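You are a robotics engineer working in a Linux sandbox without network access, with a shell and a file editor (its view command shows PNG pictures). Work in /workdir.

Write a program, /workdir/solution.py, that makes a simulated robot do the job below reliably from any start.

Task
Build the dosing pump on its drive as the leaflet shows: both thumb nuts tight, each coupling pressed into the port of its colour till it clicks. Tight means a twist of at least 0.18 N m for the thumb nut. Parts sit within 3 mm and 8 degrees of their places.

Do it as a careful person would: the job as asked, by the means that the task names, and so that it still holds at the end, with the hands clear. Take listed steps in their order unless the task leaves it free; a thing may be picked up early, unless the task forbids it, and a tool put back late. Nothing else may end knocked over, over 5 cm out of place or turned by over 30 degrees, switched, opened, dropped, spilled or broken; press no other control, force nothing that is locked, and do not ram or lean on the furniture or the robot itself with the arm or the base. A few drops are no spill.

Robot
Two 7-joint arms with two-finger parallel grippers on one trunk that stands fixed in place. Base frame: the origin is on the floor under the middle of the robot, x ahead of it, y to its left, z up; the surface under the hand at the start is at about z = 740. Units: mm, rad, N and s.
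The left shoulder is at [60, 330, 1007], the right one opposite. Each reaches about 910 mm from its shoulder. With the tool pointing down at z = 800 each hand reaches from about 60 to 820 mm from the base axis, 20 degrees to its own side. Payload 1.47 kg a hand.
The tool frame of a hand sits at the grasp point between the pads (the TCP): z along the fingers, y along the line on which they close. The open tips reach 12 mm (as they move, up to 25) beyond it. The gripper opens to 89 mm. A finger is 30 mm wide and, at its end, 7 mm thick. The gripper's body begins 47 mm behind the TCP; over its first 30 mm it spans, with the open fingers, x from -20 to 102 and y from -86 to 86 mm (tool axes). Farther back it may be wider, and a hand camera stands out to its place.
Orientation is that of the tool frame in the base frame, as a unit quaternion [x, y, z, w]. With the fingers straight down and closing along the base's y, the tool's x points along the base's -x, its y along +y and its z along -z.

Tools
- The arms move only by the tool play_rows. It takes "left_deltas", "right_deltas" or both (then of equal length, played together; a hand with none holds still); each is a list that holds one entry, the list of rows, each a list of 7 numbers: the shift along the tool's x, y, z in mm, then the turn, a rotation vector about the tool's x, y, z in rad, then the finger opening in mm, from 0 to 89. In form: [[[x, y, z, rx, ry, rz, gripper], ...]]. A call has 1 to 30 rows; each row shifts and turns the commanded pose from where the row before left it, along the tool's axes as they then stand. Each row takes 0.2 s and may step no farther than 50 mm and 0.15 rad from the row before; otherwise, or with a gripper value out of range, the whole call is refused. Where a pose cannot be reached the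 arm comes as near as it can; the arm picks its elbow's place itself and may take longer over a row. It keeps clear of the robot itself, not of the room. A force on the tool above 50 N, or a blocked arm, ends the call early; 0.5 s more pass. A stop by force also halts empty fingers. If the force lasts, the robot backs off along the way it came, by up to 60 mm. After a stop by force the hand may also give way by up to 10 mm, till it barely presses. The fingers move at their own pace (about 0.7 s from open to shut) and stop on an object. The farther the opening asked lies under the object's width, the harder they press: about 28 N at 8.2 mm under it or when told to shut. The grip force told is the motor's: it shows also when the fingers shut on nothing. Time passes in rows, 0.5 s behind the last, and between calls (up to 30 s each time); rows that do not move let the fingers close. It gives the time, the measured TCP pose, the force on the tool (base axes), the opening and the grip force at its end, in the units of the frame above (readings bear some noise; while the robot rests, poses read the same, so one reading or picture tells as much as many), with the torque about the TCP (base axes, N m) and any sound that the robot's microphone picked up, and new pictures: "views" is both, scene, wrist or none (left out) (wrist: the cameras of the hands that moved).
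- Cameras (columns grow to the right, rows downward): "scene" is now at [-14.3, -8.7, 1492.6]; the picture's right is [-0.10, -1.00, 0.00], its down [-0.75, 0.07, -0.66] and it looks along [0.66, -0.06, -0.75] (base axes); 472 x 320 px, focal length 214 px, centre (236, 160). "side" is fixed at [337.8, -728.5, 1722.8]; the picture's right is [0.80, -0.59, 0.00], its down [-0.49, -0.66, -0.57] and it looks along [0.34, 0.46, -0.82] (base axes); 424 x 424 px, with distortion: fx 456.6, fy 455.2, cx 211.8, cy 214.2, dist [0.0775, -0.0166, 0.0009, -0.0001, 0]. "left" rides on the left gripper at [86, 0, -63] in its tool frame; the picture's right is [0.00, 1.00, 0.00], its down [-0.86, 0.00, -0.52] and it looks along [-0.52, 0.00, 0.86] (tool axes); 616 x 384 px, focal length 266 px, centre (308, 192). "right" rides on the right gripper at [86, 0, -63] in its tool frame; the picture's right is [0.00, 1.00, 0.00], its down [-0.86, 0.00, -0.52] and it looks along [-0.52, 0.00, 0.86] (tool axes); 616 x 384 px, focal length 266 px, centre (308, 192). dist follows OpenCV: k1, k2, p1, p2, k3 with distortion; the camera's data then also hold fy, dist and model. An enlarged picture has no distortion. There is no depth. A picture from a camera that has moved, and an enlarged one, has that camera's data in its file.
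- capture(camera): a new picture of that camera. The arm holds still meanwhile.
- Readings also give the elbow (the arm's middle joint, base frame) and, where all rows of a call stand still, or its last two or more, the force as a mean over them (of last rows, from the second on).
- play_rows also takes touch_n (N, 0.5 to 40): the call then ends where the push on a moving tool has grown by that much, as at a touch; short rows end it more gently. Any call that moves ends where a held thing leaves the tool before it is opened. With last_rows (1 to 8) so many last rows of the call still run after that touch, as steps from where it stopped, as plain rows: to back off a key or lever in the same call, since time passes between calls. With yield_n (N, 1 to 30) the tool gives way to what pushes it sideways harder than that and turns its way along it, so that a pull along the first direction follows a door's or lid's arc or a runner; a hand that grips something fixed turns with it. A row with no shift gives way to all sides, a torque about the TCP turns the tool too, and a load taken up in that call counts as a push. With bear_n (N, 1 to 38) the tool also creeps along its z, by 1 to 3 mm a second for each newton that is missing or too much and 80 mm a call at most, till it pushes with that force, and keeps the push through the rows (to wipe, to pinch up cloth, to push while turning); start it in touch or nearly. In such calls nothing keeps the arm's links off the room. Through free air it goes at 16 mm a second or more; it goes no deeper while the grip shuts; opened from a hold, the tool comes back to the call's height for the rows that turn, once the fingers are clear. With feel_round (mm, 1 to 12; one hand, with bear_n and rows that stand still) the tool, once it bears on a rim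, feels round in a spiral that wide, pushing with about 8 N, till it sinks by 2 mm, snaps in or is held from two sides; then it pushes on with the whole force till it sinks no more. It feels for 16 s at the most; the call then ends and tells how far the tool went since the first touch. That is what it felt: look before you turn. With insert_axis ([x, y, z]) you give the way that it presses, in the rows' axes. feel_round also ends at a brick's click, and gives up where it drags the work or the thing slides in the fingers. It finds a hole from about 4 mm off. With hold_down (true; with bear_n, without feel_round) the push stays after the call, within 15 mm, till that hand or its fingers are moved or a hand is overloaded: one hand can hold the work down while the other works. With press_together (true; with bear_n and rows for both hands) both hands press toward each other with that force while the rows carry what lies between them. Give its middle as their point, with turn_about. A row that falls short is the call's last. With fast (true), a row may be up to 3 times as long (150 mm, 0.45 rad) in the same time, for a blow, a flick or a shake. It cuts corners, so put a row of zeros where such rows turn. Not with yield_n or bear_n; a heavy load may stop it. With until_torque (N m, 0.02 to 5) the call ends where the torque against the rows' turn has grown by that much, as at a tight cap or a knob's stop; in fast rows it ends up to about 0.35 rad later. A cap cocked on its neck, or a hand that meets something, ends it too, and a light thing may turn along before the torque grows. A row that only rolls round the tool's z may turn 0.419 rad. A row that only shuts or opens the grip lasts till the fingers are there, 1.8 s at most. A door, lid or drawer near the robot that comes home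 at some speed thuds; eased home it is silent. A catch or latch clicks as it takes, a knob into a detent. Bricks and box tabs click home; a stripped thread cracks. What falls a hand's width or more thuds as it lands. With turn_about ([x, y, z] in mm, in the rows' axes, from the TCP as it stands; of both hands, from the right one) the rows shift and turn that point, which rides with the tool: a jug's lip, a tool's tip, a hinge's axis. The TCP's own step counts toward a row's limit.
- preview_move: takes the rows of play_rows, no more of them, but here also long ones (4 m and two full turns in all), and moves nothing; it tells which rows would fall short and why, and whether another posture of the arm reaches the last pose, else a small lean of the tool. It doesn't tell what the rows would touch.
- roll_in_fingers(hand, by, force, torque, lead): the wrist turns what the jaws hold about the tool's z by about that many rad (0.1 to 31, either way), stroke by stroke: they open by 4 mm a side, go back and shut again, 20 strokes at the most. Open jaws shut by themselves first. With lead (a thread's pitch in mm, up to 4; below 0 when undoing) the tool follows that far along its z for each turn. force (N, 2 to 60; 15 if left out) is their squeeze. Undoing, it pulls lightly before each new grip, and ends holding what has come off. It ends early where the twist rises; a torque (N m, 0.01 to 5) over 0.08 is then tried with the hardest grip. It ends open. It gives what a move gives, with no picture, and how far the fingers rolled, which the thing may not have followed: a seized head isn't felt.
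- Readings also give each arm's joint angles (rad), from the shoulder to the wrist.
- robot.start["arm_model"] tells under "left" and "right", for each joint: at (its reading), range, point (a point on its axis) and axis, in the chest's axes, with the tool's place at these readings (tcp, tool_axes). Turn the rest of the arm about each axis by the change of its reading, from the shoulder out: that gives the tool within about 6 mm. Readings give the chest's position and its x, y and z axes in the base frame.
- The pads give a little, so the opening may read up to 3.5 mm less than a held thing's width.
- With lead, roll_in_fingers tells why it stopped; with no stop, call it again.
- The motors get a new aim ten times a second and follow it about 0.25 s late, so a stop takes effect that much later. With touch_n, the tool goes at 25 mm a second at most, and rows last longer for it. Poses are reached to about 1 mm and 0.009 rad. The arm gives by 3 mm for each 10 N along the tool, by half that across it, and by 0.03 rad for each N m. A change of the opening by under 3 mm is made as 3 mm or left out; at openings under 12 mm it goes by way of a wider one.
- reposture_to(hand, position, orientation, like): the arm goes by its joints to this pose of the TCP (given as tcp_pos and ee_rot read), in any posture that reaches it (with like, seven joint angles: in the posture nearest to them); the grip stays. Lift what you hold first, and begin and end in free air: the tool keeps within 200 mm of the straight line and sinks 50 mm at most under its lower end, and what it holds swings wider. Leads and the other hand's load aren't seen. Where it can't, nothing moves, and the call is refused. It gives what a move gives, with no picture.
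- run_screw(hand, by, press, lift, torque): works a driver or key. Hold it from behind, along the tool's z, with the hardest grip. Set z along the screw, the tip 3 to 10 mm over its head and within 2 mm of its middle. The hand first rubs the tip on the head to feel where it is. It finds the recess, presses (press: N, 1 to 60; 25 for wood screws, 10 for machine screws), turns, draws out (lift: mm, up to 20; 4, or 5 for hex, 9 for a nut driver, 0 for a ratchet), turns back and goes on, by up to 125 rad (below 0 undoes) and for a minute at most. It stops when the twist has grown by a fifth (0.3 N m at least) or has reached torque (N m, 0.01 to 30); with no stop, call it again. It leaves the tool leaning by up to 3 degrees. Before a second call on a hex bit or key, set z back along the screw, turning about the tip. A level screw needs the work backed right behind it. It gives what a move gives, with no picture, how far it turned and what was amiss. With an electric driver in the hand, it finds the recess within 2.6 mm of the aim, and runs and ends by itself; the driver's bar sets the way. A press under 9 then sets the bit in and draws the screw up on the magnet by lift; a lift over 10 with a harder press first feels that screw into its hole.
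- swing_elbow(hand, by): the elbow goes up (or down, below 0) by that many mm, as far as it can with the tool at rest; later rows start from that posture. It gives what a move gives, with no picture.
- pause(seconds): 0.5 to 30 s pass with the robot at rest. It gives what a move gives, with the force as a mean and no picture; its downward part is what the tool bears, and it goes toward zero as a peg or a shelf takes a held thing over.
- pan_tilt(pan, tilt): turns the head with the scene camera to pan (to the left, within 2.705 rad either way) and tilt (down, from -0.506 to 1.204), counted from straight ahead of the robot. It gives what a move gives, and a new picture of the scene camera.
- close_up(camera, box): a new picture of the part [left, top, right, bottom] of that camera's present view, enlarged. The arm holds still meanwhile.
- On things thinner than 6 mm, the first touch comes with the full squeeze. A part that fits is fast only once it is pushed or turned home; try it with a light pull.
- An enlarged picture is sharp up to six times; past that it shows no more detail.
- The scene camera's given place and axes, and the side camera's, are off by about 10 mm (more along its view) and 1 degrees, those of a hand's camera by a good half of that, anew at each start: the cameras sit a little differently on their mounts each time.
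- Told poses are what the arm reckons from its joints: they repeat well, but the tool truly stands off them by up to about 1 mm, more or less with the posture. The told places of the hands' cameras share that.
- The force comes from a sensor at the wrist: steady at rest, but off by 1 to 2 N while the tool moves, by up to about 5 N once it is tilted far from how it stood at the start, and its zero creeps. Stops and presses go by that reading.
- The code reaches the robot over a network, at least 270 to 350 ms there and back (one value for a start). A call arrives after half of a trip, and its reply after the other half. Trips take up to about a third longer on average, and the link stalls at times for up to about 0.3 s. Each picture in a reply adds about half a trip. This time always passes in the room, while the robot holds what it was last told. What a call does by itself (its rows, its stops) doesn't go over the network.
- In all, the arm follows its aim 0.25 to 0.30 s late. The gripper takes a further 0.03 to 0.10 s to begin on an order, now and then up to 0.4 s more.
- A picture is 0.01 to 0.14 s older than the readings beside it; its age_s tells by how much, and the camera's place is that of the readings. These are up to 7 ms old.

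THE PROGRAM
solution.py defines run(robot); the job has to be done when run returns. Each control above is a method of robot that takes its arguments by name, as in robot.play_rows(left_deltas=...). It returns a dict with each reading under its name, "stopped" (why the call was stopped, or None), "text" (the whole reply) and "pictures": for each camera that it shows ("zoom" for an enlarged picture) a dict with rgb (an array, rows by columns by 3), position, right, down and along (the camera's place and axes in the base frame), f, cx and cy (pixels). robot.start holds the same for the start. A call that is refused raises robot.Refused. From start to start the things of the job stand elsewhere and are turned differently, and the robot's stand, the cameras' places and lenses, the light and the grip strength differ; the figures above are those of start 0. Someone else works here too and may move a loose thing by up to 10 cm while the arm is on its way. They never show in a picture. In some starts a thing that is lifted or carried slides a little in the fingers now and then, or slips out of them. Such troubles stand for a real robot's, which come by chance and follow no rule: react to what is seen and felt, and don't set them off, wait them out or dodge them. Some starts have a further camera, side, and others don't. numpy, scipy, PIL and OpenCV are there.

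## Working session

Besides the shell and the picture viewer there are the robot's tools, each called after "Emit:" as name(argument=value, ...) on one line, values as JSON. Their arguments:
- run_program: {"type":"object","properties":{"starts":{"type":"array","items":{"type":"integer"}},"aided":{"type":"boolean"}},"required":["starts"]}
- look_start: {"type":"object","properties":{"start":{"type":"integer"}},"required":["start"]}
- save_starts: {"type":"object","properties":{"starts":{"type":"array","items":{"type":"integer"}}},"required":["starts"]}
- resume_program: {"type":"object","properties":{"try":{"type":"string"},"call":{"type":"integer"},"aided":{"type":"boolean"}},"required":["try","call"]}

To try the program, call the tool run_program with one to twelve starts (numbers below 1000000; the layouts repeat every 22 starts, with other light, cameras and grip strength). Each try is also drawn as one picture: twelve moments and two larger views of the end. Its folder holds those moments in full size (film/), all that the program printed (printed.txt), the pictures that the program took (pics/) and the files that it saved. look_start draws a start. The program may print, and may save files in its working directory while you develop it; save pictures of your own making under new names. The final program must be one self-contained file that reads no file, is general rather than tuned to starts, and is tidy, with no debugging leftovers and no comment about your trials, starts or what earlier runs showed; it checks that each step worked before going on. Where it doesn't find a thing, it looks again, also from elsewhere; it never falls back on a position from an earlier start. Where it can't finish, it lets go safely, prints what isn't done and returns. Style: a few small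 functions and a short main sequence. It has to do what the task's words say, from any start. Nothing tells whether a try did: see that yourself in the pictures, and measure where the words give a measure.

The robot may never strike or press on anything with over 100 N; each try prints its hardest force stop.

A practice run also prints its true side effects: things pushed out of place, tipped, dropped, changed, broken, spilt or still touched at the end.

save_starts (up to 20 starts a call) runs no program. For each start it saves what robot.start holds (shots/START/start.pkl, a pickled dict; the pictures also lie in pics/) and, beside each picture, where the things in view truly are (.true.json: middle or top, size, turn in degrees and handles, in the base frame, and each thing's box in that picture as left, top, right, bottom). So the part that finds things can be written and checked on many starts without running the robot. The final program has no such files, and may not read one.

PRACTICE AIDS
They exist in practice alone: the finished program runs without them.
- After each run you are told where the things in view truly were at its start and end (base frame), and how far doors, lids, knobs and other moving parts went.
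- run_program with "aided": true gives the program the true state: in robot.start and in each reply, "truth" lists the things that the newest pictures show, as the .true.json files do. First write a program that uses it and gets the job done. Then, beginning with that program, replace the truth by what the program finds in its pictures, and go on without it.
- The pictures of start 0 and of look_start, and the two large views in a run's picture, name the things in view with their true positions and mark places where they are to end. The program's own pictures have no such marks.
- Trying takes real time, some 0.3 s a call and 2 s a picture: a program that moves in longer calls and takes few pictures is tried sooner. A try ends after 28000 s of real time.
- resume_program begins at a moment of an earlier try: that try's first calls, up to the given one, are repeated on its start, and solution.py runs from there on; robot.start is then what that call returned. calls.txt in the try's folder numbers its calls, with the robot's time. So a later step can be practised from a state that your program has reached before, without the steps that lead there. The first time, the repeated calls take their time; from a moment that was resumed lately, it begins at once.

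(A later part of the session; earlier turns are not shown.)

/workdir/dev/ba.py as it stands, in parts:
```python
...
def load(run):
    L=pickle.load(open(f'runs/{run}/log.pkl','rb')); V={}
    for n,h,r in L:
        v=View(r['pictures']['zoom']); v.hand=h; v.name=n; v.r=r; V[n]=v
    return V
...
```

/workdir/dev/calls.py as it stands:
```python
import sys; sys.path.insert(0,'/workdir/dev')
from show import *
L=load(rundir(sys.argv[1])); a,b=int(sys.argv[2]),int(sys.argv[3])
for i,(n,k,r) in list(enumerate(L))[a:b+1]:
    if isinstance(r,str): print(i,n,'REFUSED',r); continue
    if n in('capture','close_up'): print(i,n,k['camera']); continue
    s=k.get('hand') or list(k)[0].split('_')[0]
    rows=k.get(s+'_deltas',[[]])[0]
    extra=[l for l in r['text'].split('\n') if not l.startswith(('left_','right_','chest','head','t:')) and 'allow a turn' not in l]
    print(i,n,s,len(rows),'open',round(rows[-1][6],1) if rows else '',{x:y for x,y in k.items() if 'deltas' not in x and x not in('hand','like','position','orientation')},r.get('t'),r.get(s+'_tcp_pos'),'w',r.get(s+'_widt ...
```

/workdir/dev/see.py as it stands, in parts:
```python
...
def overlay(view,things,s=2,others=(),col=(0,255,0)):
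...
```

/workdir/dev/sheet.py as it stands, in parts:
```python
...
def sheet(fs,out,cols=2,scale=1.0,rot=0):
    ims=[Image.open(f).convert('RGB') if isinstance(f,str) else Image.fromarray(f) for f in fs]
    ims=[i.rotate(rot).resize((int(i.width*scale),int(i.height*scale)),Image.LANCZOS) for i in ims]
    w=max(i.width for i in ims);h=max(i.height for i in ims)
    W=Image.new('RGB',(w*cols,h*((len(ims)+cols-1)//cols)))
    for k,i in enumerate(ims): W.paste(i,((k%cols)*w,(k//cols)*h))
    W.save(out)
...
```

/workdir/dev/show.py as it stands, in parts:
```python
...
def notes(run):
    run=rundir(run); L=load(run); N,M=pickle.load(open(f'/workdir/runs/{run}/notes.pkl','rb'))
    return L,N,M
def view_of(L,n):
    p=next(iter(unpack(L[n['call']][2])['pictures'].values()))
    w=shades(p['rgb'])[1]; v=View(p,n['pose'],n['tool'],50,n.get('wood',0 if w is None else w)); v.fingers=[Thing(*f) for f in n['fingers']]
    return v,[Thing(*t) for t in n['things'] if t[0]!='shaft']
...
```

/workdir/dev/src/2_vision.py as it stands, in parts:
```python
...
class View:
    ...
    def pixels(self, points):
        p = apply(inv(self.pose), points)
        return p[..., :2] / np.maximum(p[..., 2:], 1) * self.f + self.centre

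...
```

Emit:
run_program(starts=[13,17,18,19,20,3])

```text
start 13: the program ran to its end; ended at 1203 s after 351 calls; force stops 1, the hardest at 50 N; side effects: none; picture: runs/029_start13/film.png
truly, at the start (base frame, mm): pump rotor middle [398.0, -88.0, 753.0], turned -9.0 degrees; pump roller middle [509.0, 208.0, 748.0], turned 136.0 degrees; pump roller middle [546.0, -122.0, 748.0], turned 12.0 degrees; pump roller middle [625.0, 6.0, 748.0], turned -104.0 degrees; pump roller middle [780.0, 174.0, 748.0], turned -68.0 degrees; rotor plate middle [709.0, -6.0, 750.0], turned -109.0 degrees; pump housing middle [512.0, -291.0, 753.0], turned -31.0 degrees; tube cassette middle [744.0, -577.0, 752.0], turned -146.0 degrees; pump cover middle [739.0, -340.0, 750.0], turned 118.0 degrees; thumb nut middle [518.0, 118.0, 749.0], turned 103.0 degrees; thumb nut middle [740.0, 270.0, 749.0], turned 156.0 degrees; inlet coupling middle [787.0, 75.0, 748.0], turned 3.0 degrees; outlet coupling middle [651.0, 181.0, 748.0], turned 16.0 degrees
truly, at the end (base frame, mm): pump rotor middle [660.0, -159.0, 808.0], turned 0.0 degrees; pump roller middle [644.0, -175.0, 807.0], turned 45.0 degrees; pump roller middle [644.0, -143.0, 807.0], turned -34.0 degrees; pump roller middle [676.0, -143.0, 807.0], turned -106.0 degrees; pump roller middle [676.0, -175.0, 807.0], turned -135.0 degrees; rotor plate middle [660.0, -159.0, 826.0], turned -90.0 degrees; pump housing middle [665.0, -159.0, 808.0], turned -90.0 degrees; tube cassette middle [644.0, -160.0, 807.0], turned -91.0 degrees; pump cover middle [665.0, -159.0, 832.0], turned -90.0 degrees; thumb nut middle [660.0, -102.0, 835.0], turned 78.0 degrees; thumb nut middle [660.0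, -218.0, 835.0], turned 66.0 degrees; inlet coupling middle [601.0, -129.0, 828.0], turned 105.0 degrees; outlet coupling middle [600.0, -189.0, 828.0], turned -167.0 degrees
roller, try 1: the hand met something on its way down to the roller
roller, try 2: the roller does not sit in its place
calls 352 cpu 142

start 17: the program ran to its end; ended at 1405 s after 444 calls; force stops 2, the hardest at 50 N; side effects: none; picture: runs/029_start17/film.png
truly, at the start (base frame, mm): pump rotor middle [652.0, 37.0, 753.0], turned -124.0 degrees; pump roller middle [677.0, 275.0, 748.0], turned -153.0 degrees; pump roller middle [775.0, 249.0, 748.0], turned -95.0 degrees; pump roller middle [502.0, -55.0, 748.0], turned 127.0 degrees; rotor plate middle [546.0, 228.0, 750.0], turned -148.0 degrees; pump housing middle [474.0, -320.0, 753.0], turned 3.0 degrees; tube cassette middle [753.0, -488.0, 752.0], turned -178.0 degrees; pump cover middle [721.0, -308.0, 750.0], turned 118.0 degrees; thumb nut middle [579.0, 115.0, 749.0], turned 62.0 degrees; thumb nut middle [610.0, 219.0, 749.0], turned -99.0 degrees; inlet coupling middle [760.0, 48.0, 748.0], turned 43.0 degrees; outlet coupling middle [728.0, 336.0, 748.0], turned 133.0 degrees
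truly, at the end (base frame, mm): pump rotor middle [610.0, -109.0, 808.0], turned -91.0 degrees; pump roller middle [595.0, -93.0, 807.0], turned -167.0 degrees; pump roller middle [594.0, -126.0, 807.0], turned 143.0 degrees; pump roller middle [626.0, -125.0, 807.0], turned -114.0 degrees; rotor plate middle [611.0, -109.0, 826.0], turned -91.0 degrees; pump housing middle [615.0, -109.0, 808.0], turned -90.0 degrees; tube cassette middle [596.0, -109.0, 807.0], turned -90.0 degrees; pump cover middle [616.0, -110.0, 832.0], turned -90.0 degrees; thumb nut middle [610.0, -168.0, 835.0], turned 32.0 degrees; thumb nut middle [610.0, -52.0, 835.0], turned -105.0 degrees; inlet coupling middle [552.0, -79.0, 828.0], turned -162.0 degrees; outlet coupling middle [552.0, -139.0, 828.0], turned -150.0 degrees; coupling holder middle [720.0, 170.0, 751.0], turned -90.0 degrees
roller, try 1: the roller does not sit in its place
roller, try 1: the roller is not where it was
roller, try 2: the roller is not where it was
roller, try 3: the roller is not where it was
roller, try 4: the roller is not where it was
calls 445 cpu 179

start 18: the program ran to its end; ended at 1214 s after 361 calls; force stops 0; side effects: none; picture: runs/029_start18/film.png
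truly, at the start (base frame, mm): pump rotor middle [716.0, 26.0, 753.0], turned 149.0 degrees; pump roller middle [757.0, 408.0, 748.0], turned 101.0 degrees; pump roller middle [490.0, 192.0, 748.0], turned 24.0 degrees; pump roller middle [771.0, 217.0, 748.0], turned -26.0 degrees; pump roller middle [520.0, 431.0, 748.0], turned 30.0 degrees; rotor plate middle [489.0, 357.0, 750.0], turned -69.0 degrees; pump housing middle [497.0, -196.0, 753.0], turned -109.0 degrees; tube cassette middle [578.0, -405.0, 752.0], turned 20.0 degrees; pump cover middle [724.0, -185.0, 750.0], turned -92.0 degrees; thumb nut middle [462.0, 97.0, 749.0], turned -77.0 degrees; thumb nut middle [569.0, 219.0, 749.0], turned 66.0 degrees; inlet coupling middle [724.0, 112.0, 748.0], turned -114.0 degrees; outlet coupling middle [527.0, 87.0, 748.0], turned -8.0 degrees; coupling holder middle [720.0, 270.0, 751.0], turned -90.0 degrees
truly, at the end (base frame, mm): pump rotor middle [610.0, -10.0, 808.0], turned 90.0 degrees; pump roller middle [593.0, -27.0, 807.0], turned -17.0 degrees; pump roller middle [625.0, 6.0, 807.0], turned 15.0 degrees; pump roller middle [625.0, -26.0, 807.0], turned -85.0 degrees; pump roller middle [593.0, 6.0, 807.0], turned -15.0 degrees; rotor plate middle [610.0, -10.0, 826.0], turned -180.0 degrees; pump housing middle [615.0, -10.0, 808.0], turned -90.0 degrees; tube cassette middle [595.0, -11.0, 807.0], turned -90.0 degrees; pump cover middle [616.0, -10.0, 832.0], turned -90.0 degrees; thumb nut middle [610.0, -68.0, 835.0], turned -84.0 degrees; thumb nut middle [610.0, 48.0, 835.0], turned 56.0 degrees; inlet coupling middle [551.0, 19.0, 828.0], turned -148.0 degrees; outlet coupling middle [551.0, -41.0, 828.0], turned 93.0 degrees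; coupling holder middle [720.0, 270.0, 751.0], turned -90.0 degrees
roller, try 1: the roller is not in the fingers
roller, try 2: the roller does not sit in its place
calls 362 cpu 142

start 19: the program ran to its end; ended at 237 s after 85 calls; force stops 0; side effects: none; picture: runs/029_start19/film.png
truly, at the start (base frame, mm): pump rotor middle [437.0, -51.0, 753.0], turned -103.0 degrees; pump roller middle [703.0, -41.0, 748.0], turned 121.0 degrees; pump roller middle [396.0, 245.0, 748.0], turned -11.0 degrees; pump roller middle [545.0, 208.0, 748.0], turned 142.0 degrees; pump roller middle [790.0, -32.0, 748.0], turned 0.0 degrees; rotor plate middle [580.0, 70.0, 750.0], turned 161.0 degrees; pump housing middle [510.0, -298.0, 753.0], turned -157.0 degrees; tube cassette middle [689.0, -540.0, 752.0], turned -66.0 degrees; pump cover middle [696.0, -343.0, 750.0], turned -105.0 degrees; thumb nut middle [836.0, 210.0, 749.0], turned -117.0 degrees; thumb nut middle [736.0, 289.0, 749.0], turned 176.0 degrees; inlet coupling middle [757.0, 214.0, 748.0], turned -72.0 degrees; outlet coupling middle [661.0, 109.0, 748.0], turned 0.0 degrees; coupling holder middle [720.0, 170.0, 751.0], turned -90.0 degrees
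truly, at the end (base frame, mm): pump rotor middle [437.0, -51.0, 753.0], turned -103.0 degrees; pump roller middle [703.0, -41.0, 748.0], turned 121.0 degrees; pump roller middle [396.0, 245.0, 748.0], turned -11.0 degrees; pump roller middle [545.0, 208.0, 748.0], turned 142.0 degrees; pump roller middle [790.0, -32.0, 748.0], turned 0.0 degrees; rotor plate middle [580.0, 70.0, 750.0], turned 161.0 degrees; pump housing middle [510.0, -298.0, 753.0], turned -157.0 degrees; tube cassette middle [689.0, -540.0, 752.0], turned -66.0 degrees; pump cover middle [696.0, -343.0, 750.0], turned -105.0 degrees; thumb nut middle [836.0, 210.0, 749.0], turned -117.0 degrees; thumb nut middle [736.0, 289.0, 749.0], turned 176.0 degrees; inlet coupling middle [757.0, 214.0, 748.0], turned -72.0 degrees; outlet coupling middle [661.0, 109.0, 748.0], turned 0.0 degrees; coupling holder middle [720.0, 170.0, 751.0], turned -90.0 degrees
Stopped: cannot find the drive. Not done: rotor, roller, roller, roller, roller, plate, housing, cassette, cover, nut, nut, inlet coupling, outlet coupling.
calls 86 cpu 91

start 20: the program ran to its end; ended at 848 s after 321 calls; force stops 0; side effects: none; picture: runs/029_start20/film.png
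truly, at the start (base frame, mm): pump rotor middle [538.0, 90.0, 753.0], turned 68.0 degrees; pump roller middle [400.0, 135.0, 748.0], turned 91.0 degrees; pump roller middle [762.0, 77.0, 748.0], turned 104.0 degrees; pump roller middle [535.0, 209.0, 748.0], turned 24.0 degrees; rotor plate middle [684.0, 52.0, 750.0], turned 151.0 degrees; pump housing middle [388.0, -230.0, 753.0], turned 125.0 degrees; tube cassette middle [525.0, -453.0, 752.0], turned 174.0 degrees; pump cover middle [668.0, -281.0, 750.0], turned 87.0 degrees; thumb nut middle [662.0, 322.0, 749.0], turned -155.0 degrees; thumb nut middle [604.0, 227.0, 749.0], turned -19.0 degrees; inlet coupling middle [771.0, 227.0, 748.0], turned 137.0 degrees; outlet coupling middle [804.0, 181.0, 748.0], turned 27.0 degrees; coupling holder middle [720.0, 170.0, 751.0], turned -90.0 degrees
truly, at the end (base frame, mm): pump rotor middle [610.0, -110.0, 808.0], turned 88.0 degrees; pump roller middle [627.0, -94.0, 807.0], turned 61.0 degrees; pump roller middle [594.0, -126.0, 807.0], turned -162.0 degrees; pump roller middle [738.0, 108.0, 749.0], turned 83.0 degrees; pump roller middle [595.0, -93.0, 807.0], turned 8.0 degrees; rotor plate middle [684.0, 52.0, 750.0], turned 152.0 degrees; pump housing middle [388.0, -230.0, 753.0], turned 125.0 degrees; tube cassette middle [525.0, -453.0, 752.0], turned 174.0 degrees; pump cover middle [668.0, -281.0, 750.0], turned 87.0 degrees; thumb nut middle [662.0, 322.0, 749.0], turned -155.0 degrees; thumb nut middle [604.0, 227.0, 749.0], turned -19.0 degrees; inlet coupling middle [771.0, 227.0, 748.0], turned 137.0 degrees; outlet coupling middle [804.0, 181.0, 748.0], turned 27.0 degrees; coupling holder middle [720.0, 170.0, 751.0], turned -90.0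 degrees
roller, try 1: the roller slipped out of the fingers
roller, try 1: found no roller that a hand can take
roller, try 2: found no roller that a hand can take
roller, try 3: found no roller that a hand can take
roller, try 4: found no roller that a hand can take
roller, try 5: found no roller that a hand can take
roller, try 6: found no roller that a hand can take
roller, try 7: found no roller that a hand can take
roller, try 8: found no roller that a hand can take
Stopped: gave up on the roller. Not done: roller, plate, housing, cassette, cover, nut, nut, inlet coupling, outlet coupling.
calls 322 cpu 266

start 3: the program ran to its end; ended at 1259 s after 430 calls; force stops 0; side effects: none; picture: runs/029_start3/film.png
truly, at the start (base frame, mm): pump rotor middle [434.0, -37.0, 753.0], turned -92.0 degrees; pump roller middle [512.0, -49.0, 748.0], turned -16.0 degrees; pump roller middle [751.0, 125.0, 748.0], turned 81.0 degrees; pump roller middle [695.0, 372.0, 748.0], turned 152.0 degrees; pump roller middle [783.0, 178.0, 748.0], turned 10.0 degrees; rotor plate middle [576.0, 432.0, 750.0], turned 6.0 degrees; pump housing middle [680.0, -223.0, 753.0], turned 170.0 degrees; tube cassette middle [851.0, -302.0, 752.0], turned 167.0 degrees; pump cover middle [607.0, -435.0, 750.0], turned 36.0 degrees; thumb nut middle [699.0, 307.0, 749.0], turned 111.0 degrees; thumb nut middle [584.0, 180.0, 749.0], turned 13.0 degrees; inlet coupling middle [686.0, 89.0, 748.0], turned 56.0 degrees; outlet coupling middle [818.0, 352.0, 748.0], turned 11.0 degrees
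truly, at the end (base frame, mm): pump rotor middle [660.0, -10.0, 808.0], turned -86.0 degrees; pump roller middle [643.0, 5.0, 807.0], turned 0.0 degrees; pump roller middle [645.0, -27.0, 807.0], turned -21.0 degrees; pump roller middle [675.0, 8.0, 807.0], turned -174.0 degrees; pump roller middle [677.0, -24.0, 807.0], turned -16.0 degrees; rotor plate middle [659.0, -9.0, 826.0], turned -86.0 degrees; pump housing middle [666.0, -9.0, 808.0], turned -90.0 degrees; tube cassette middle [646.0, -9.0, 807.0], turned -90.0 degrees; pump cover middle [665.0, -9.0, 832.0], turned -90.0 degrees; thumb nut middle [660.0, -68.0, 835.0], turned 81.0 degrees; thumb nut middle [660.0, 48.0, 835.0], turned 11.0 degrees; inlet coupling middle [686.0, 89.0, 748.0], turned 56.0 degrees; outlet coupling middle [818.0, 352.0, 748.0], turned 11.0 degrees; coupling holder middle [770.0, 270.0, 751.0], turned -90.0 degrees
housing, try 1: the housing is not where it was
inlet coupling, try 1: found no inlet coupling that a hand can take
inlet coupling, try 2: found no inlet coupling that a hand can take
inlet coupling, try 3: found no inlet coupling that a hand can take
inlet coupling, try 4: found no inlet coupling that a hand can take
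inlet coupling, try 5: found no inlet coupling that a hand can take
inlet coupling, try 6: found no inlet coupling that a hand can take
inlet coupling, try 7: found no inlet coupling that a hand can take
inlet coupling, try 8: found no inlet coupling that a hand can take
Stopped: gave up on the inlet coupling. Not done: inlet coupling, outlet coupling.
calls 431 cpu 155
```

```bash
cd /workdir; grep -h "seat drive\|find drive\|calibr" runs/029_start19/dev.txt | cut -c1-200; for s in 13 17 18 20 3; do grep -m1 "seat drive" runs/029_start$s/dev.txt; done; for s in 13 17 18; do echo == $s; grep -n -B7 -A3 TROUBLE runs/029_start$s/dev.txt | grep -v "find \(dr\|hou\|cas\|cov\|hol\|rot\|pla\|inl\|out\|nut\)\|seat drive\|seat rotor" | cut -d- -f2- | cut -c1-190 | head -60; done
```

```text
[8] calibrated left 0.45
[23] calibrated right 0.45
[30]   find drive [(1.32, [598.0, -108.0, 790.0], 1), (0.72, [915.0, -59.0, 791.0], 1), (0.7, [603.0, -96.0, 791.0], 1), (0.67, [589.0, -129.0, 791.0], 1), (0.58, [933.0, -798.0, 791.0], 1), (0.58, [6
[34]   seat drive 0.38 [ 1.5  -1.7   0.97] [ 1.07  0.26 -0.51]
[53]   find drive [(1.3, [598.0, -109.0, 790.0], 1), (0.83, [603.0, -104.0, 791.0], 1), (0.71, [602.0, -125.0, 791.0], 1), (0.66, [904.0, -49.0, 791.0], 1), (0.57, [929.0, -795.0, 791.0], 1)]
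[57]   seat drive 0.39 [ 1.07 -0.27  0.27] [ 0.39 -0.46 -0.21]
[76]   find drive [(1.38, [598.0, -109.0, 790.0], 1), (0.69, [600.0, -95.0, 791.0], 1), (0.65, [916.0, -57.0, 792.0], 1), (0.55, [587.0, -129.0, 791.0], 1), (0.48, [930.0, -781.0, 791.0], 1)]
[80]   seat drive 0.39 [ 1.51 -0.86  1.08] [ 1.14 -0.07 -0.32]
[34]   seat drive 0.60 [0.51 0.2  0.39] [-0.29 -0.23 -0.51]
[34]   seat drive 0.56 [-0.24  0.44  0.32] [-0.07  0.21  0.09]
[34]   seat drive 0.61 [ 0.88 -1.   -0.04] [ 0.21 -0.12 -0.34]
[34]   seat drive 0.41 [ 0.91  1.21 -0.76] [-1.31 -0.06  0.23]
[35]   seat drive 0.67 [-0.44 -0.5   0.29] [-0.11 -0.06 -0.  ]
== 13
[91]   seated -0.12 [ 0.11  0.71  0.26  1.43 -0.32  1.17 -0.59]
[93]   away [0.1 0.1 0. ] None
[95]   inspect edges 0.62 colours 0.92 height -0.30
[95] roller [778.01 173.05 747.09] left cost 4.86 width 18 lean 25.00 direct
[99]   seen 1.64 [779.46 174.06 747.24] [1.45 1.   0.15]
75:[100] TROUBLE the hand met something on its way down to the roller
[103]   away [ 1.4  1.6 -1.9] None
-
[141]   miss [ 0.73 -0.51 -0.89] False
[142]   lower 28.39 left 4.20 [ 1.4  1.4 -1.2] True
[142]   seated 0.49 [ 0.52  1.1   0.32  0.92 -0.33  0.73  0.03]
[144]   away [ 1.6  1.5 -1.6] None
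[146]   inspect edges 0.58 colours 0.98 height 3.43
104:[146] TROUBLE the roller does not sit in its place
[149]   away [ 1.5  1.4 -1.7] None
== 17
[98]   miss [0.17 0.4  0.61] False
[99]   lower 26.89 left 3.30 [0.4 0.  0.5] True
[99]   seated 0.79 [ 0.4   1.06  0.55  0.95 -0.35  1.21 -1.32]
[101]   away [0.1 0.1 0. ] None
[103]   inspect edges 0.58 colours 1.00 height 3.17
74:[103] TROUBLE the roller does not sit in its place
[106]   away [ 0.3  0.  -0.2] None
[112]   inspect edges 0.49 colours 0.93 height -0.49
[112] roller [501.72 -55.12 747.43] right cost 3.78 width 18 lean 0.00 direct
[114]   seen 0.71 [502.26 -54.88 747.43] [ 0.54  0.24 -0.  ]
[114]   find roller []
82:[114] TROUBLE the roller is not where it was
[117]   away [-0.1  0.3 -0.4] None
-
[142]   find roller [(1.44, [502.0, -55.0, 747.0], 1), (1.26, [502.0, -56.0, 749.0], 0)]
[143] roller [501.77 -55.07 747.49] right cost 3.78 width 18 lean 0.00 direct
[145]   seen 0.68 [502.41 -54.82 747.49] [ 0.64  0.25 -0.  ]
[145]   find roller []
99:[145] TROUBLE the roller is not where it was
[148]   away [-0.2  0.1 -0.7] None
-
[172]   find roller [(1.39, [502.0, -55.0, 748.0], 1), (1.19, [502.0, -54.0, 749.0], 0)]
[173] roller [501.81 -55.09 747.54] right cost 3.79 width 18 lean 0.00 direct
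[175]   seen 0.85 [502.44 -54.64 747.54] [ 0.63  0.46 -0.01]
[175]   find roller []
116:[175] TROUBLE the roller is not where it was
[178]   away [ 0.   0.3 -0.9] None
-
[202]   find roller [(1.42, [502.0, -55.0, 747.0], 1), (1.27, [502.0, -54.0, 749.0], 0)]
[203] roller [501.78 -54.94 747.38] right cost 3.79 width 18 lean 0.00 direct
[205]   seen 0.86 [502.39 -54.81 747.38] [ 0.61  0.13 -0.  ]
[205]   find roller []
133:[205] TROUBLE the roller is not where it was
[208]   away [-0.1  0.4 -0.5] None
== 18
[105]   away [-0.3 -0.1 -0.2] None
[107]   inspect edges 0.60 colours 1.00 height 2.65
[107] roller [769.25 218.05 746.51] left cost 2.63 width 18 lean 10.00 direct
[109]   seen 1.58 [769.99 218.08 746.63] [0.74 0.03 0.12]
[111]   grip 9.60 18 [-0.6 -0.2  0. ]
76:[111] TROUBLE the roller is not in the fingers
[114]   away [-0.4 -0.2  0. ] None
-
[152]   seated 9.48 [ 0.28  0.67  0.32  1.61 -0.2   0.63 -0.12]
[153]   feel 2.69 [-0.9  0.6  0.9] ['t: 384.9', "left joints allow a turn about the tool's z of: [3.316, -3.84]", 'the left tool went since the first touch: [2.0, -1.2, -0.2]', 'stopped in r
[154]   lower 5.69 left 5.69 [-0.6  0.3  0.5] True
[156]   away [-0.4  0.5  0. ] None
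[158]   inspect edges 0.57 colours 0.99 height 3.63
111:[158] TROUBLE the roller does not sit in its place
[161]   away [-0.6  0.4 -0.2] None
```

```bash
cd /workdir; python3 - <<'E'
import pickle, numpy as np
for s in (13,17):
    L=pickle.load(open(f'runs/029_start{s}/log.pkl','rb'))
    for i,(n,kw,r) in enumerate(L):
        if not isinstance(r,str) and r.get('stopped') and 'changed by as much' not in r['stopped'] and 'torque asked' not in r['stopped']:
            h='left' if ('left_deltas' in kw or kw.get('hand')=='left') else 'right'
            print(s,i,n,h,{k:v for k,v in kw.items() if 'deltas' not in k},r[h+'_tcp_pos'],r[h+'_contact_force'],r['stopped'][:200])
E
```

```text
13 228 play_rows right {'bear_n': 10, 'feel_round': 4, 'insert_axis': [0.050994566005289066, 0.010825997190519328, 0.9986402515534626]} [660.7, -101.3, 864.8] [1.2, -0.5, 0.5] stopped in row 3 (right hand): it sank and bears again, or is held from two sides; the commanded pose is now the measured one
13 256 play_rows left {'bear_n': 10, 'feel_round': 4, 'insert_axis': [-0.4676269285526336, 0.0017668498547805944, 0.8839241675245794]} [657.7, -215.0, 865.4] [1.8, 0.5, -1.1] stopped in row 3 (left hand): it sank and bears again, or is held from two sides; the commanded pose is now the measured one
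13 310 play_rows right {'bear_n': 32, 'yield_n': 1} [602.1, -128.6, 877.3] [0.0, -1.4, 1.8] stopped in row 7 (right hand): the force on the tool passed its limit at 50 N (the readings are from after the stop); the commanded pose is now the measured one
13 329 play_rows left {'bear_n': 14, 'feel_round': 4, 'insert_axis': [-0.9850341906869176, 0.01129343919263949, 0.17198866651315045]} [580.1, -193.5, 840.1] [0.4, 0.0, -2.0] stopped in row 3 (left hand): it sank and bears again, or is held from two sides; the commanded pose is now the measured one
17 83 play_rows left {'bear_n': 10, 'feel_round': 4, 'insert_axis': [0.04969615233003248, 0.006777293764770029, 0.9987413883147207]} [593.0, -92.1, 827.8] [0.1, 0.0, 0.4] stopped in row 3 (left hand): it sank and bears again, or is held from two sides; the commanded pose is now the measured one
17 280 play_rows right {'bear_n': 10, 'feel_round': 4, 'insert_axis': [0.007991736272703004, 0.002031932946213398, 0.9999660011219635]} [579.3, -165.9, 829.7] [0.1, 0.7, -1.0] stopped in row 3 (right hand): it sank and bears again, or is held from two sides; the commanded pose is now the measured one
17 328 play_rows left {'bear_n': 10, 'feel_round': 4, 'insert_axis': [0.02859814486086469, -0.0014281071080326727, 0.9995899692476938]} [611.5, -52.9, 863.2] [0.3, -0.5, 0.2] stopped in row 3 (left hand): it sank and bears again, or is held from two sides; the commanded pose is now the measured one
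17 357 play_rows right {'bear_n': 10, 'feel_round': 4, 'insert_axis': [0.018371758645445175, -0.0015518106790965575, 0.9998300207374701]} [610.7, -167.5, 863.1] [0.4, 0.9, -0.3] stopped in row 3 (right hand): it sank and bears again, or is held from two sides; the commanded pose is now the measured one
17 396 play_rows left {'bear_n': 14, 'feel_round': 4, 'insert_axis': [0.9578417132420785, 0.009636636813751903, 0.28713478995830494]} [532.7, -89.5, 842.2] [-0.2, 0.1, 1.8] stopped in row 3 (left hand): it sank and bears again, or is held from two sides; the commanded pose is now the measured one
17 407 play_rows left {'bear_n': 32, 'yield_n': 1} [552.1, -80.8, 876.2] [0.0, 0.0, 0.3] stopped in row 4 (left hand): the force on the tool passed its limit at 50 N (the readings are from after the stop); the commanded pose is now the measured one
17 425 play_rows left {'bear_n': 14, 'feel_round': 4, 'insert_axis': [0.9571765685035858, 0.0015625265714545866, 0.28950056168928934]} [532.4, -148.8, 843.1] [-0.8, 0.4, 1.1] stopped in row 3 (left hand): it sank and bears again, or is held from two sides; the commanded pose is now the measured one
17 436 play_rows left {'bear_n': 32, 'yield_n': 1} [551.6, -139.6, 876.6] [-0.3, 0.0, 0.7] stopped in row 7 (left hand): the force on the tool passed its limit at 50 N (the readings are from after the stop); the commanded pose is now the measured one
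```

```bash
cd /workdir; cat dev/multi.py | head -20; grep -n "find roller\|TROUBLE" runs/029_start20/dev.txt | head -8 | cut -c1-250; grep "find inlet" runs/029_start3/dev.txt | tail -1 | cut -c1-200; python3 - <<'E'
import sys; sys.path.insert(0,'/workdir/dev')
from show import *
for r in ('29_20','29_3'):
    L,N,M=notes(r); print([n['call'] for n in N if n['tag']=='survey'][-8:])
E
python3 dev/multi.py 3 0.8 29_19:34 29_20:34 29_17:114 29_13:99,101 29_18:109,112
```

```text
"""multi.py cols scale run:call ... overlays from several runs"""
import sys; sys.path.insert(0,'/workdir/dev')
from show import *
ims=[]; cache={}
for a in sys.argv[3:]:
    r,cs=a.split(':'); L,N,M=notes(r)
    for c in cs.split(','):
        ns=[n for n in N if n['call']==int(c)]
        if ns:
            v,things=view_of(L,ns[-1]); im=overlay(v,[t for t in things if norm(t.middle-v.eye)<450],1,gamma=.75)
        else: im=np.ascontiguousarray((255*(next(iter(unpack(L[int(c)][2])['pictures'].values()))['rgb']/255.)**.75).astype(np.uint8))
        cv2.putText(im,f"{r} {c}",(5,20),0,.7,(255,0,255),2); ims.append(im)
sheet(ims,'/tmp/s.png',int(sys.argv[1]),float(sys.argv[2]))
13:[30]   find roller [(1.59, [762.0, 78.0, 749.0], 1), (1.53, [401.0, 135.0, 748.0], 1), (1.44, [536.0, 209.0, 748.0], 1), (1.31, [691.0, -115.0, 748.0], 1), (1.28, [402.0, 134.0, 748.0], 0), (1.28, [762.0, 79.0, 749.0], 0), (1.13, [537.0, 210.0, 74
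67:[93] TROUBLE the roller slipped out of the fingers
80:[124]   find roller [(1.33, [739.0, 109.0, 750.0], 0), (1.26, [690.0, -115.0, 748.0], 1), (1.17, [739.0, 108.0, 748.0], 1), (1.09, [690.0, -115.0, 748.0], 0)]
96:[140] TROUBLE found no roller that a hand can take
109:[167]   find roller [(1.32, [739.0, 108.0, 749.0], 0), (1.19, [739.0, 108.0, 748.0], 1)]
110:[168] TROUBLE found no roller that a hand can take
122:[191]   find roller [(1.34, [738.0, 109.0, 749.0], 0), (1.23, [739.0, 108.0, 748.0], 1)]
123:[192] TROUBLE found no roller that a hand can take
[429]   find inlet coupling [(1.18, [686.0, 89.0, 748.0], 0)]
[305, 307, 309, 311, 314, 316, 318, 320]
[414, 416, 418, 420, 423, 425, 427, 429]
```

View /tmp/s.png

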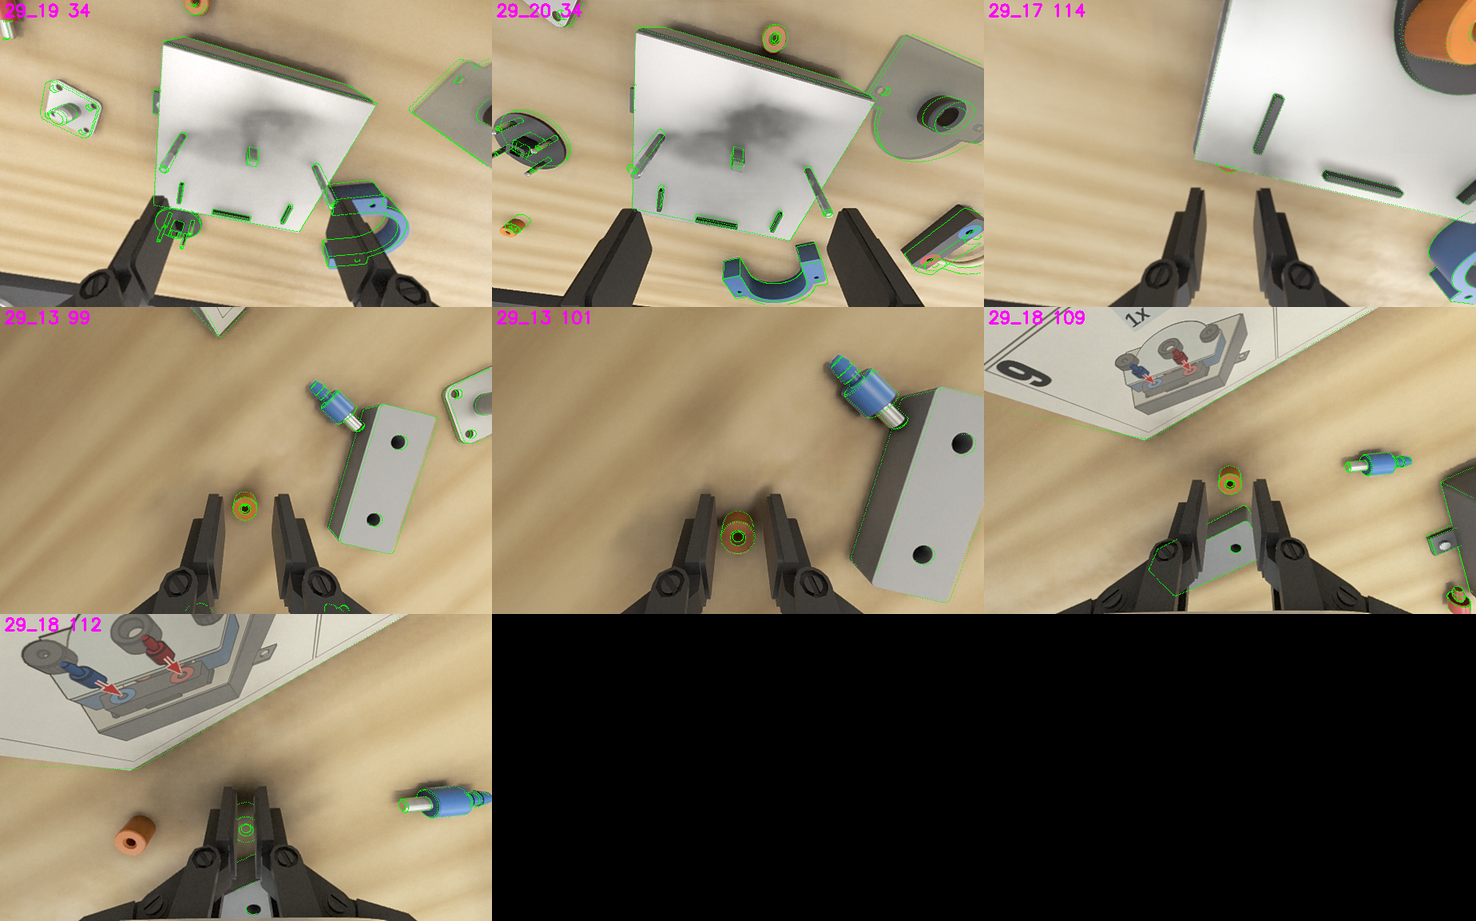

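```bash
cd /workdir; python3 dev/calls.py 29_13 98 100 | cut -c1-200; cat > /tmp/t.py <<'E'
import sys; sys.path.insert(0,'/workdir/dev')
from show import *
ims=[]
for r,kind in (('29_20','roller'),('29_3','inlet coupling'),('18_21','outlet coupling'),('18_21','inlet coupling')):
    L,N,M=notes(r); S=[n for n in N if n['tag']=='survey']; S=S[-8:] if r!='18_21' else S[:8]
    VT=[view_of(L,n) for n in S]; t=[t for t in VT[0][1] if t.kind==kind and (not t.on)][0]
    for v,things in sorted(VT,key=lambda vt:norm((vt[0].eye-t.middle)[:2]))[:2]:
        im=overlay(v,things,4,gamma=.8); c=(v.pixels(t.middle)*4).astype(int); im=np.pad(im,((180,180),(180,180),(0,0)))[c[1]:c[1]+360,c[0]:c[0]+360]; ims.append(np.ascontiguousarray(im))
sheet(ims,'/tmp/s.png',4,1)
E
python3 /tmp/t.py
```

```text
98 play_rows left 26 open 27.0 {} 257.1 [778.7, 172.0, 815.4] w 26.4 g 0.1 F [1.7, 1.6, -1.6]  []
99 capture left
100 play_rows left 12 open 27.0 {'touch_n': 3} 261.4 [778.7, 173.5, 769.6] w 26.4 g 0.0 F [1.8, 1.4, -1.5]  ["stopped in row 12 (left hand): the force on the tool changed by as much as was asked; the 
```

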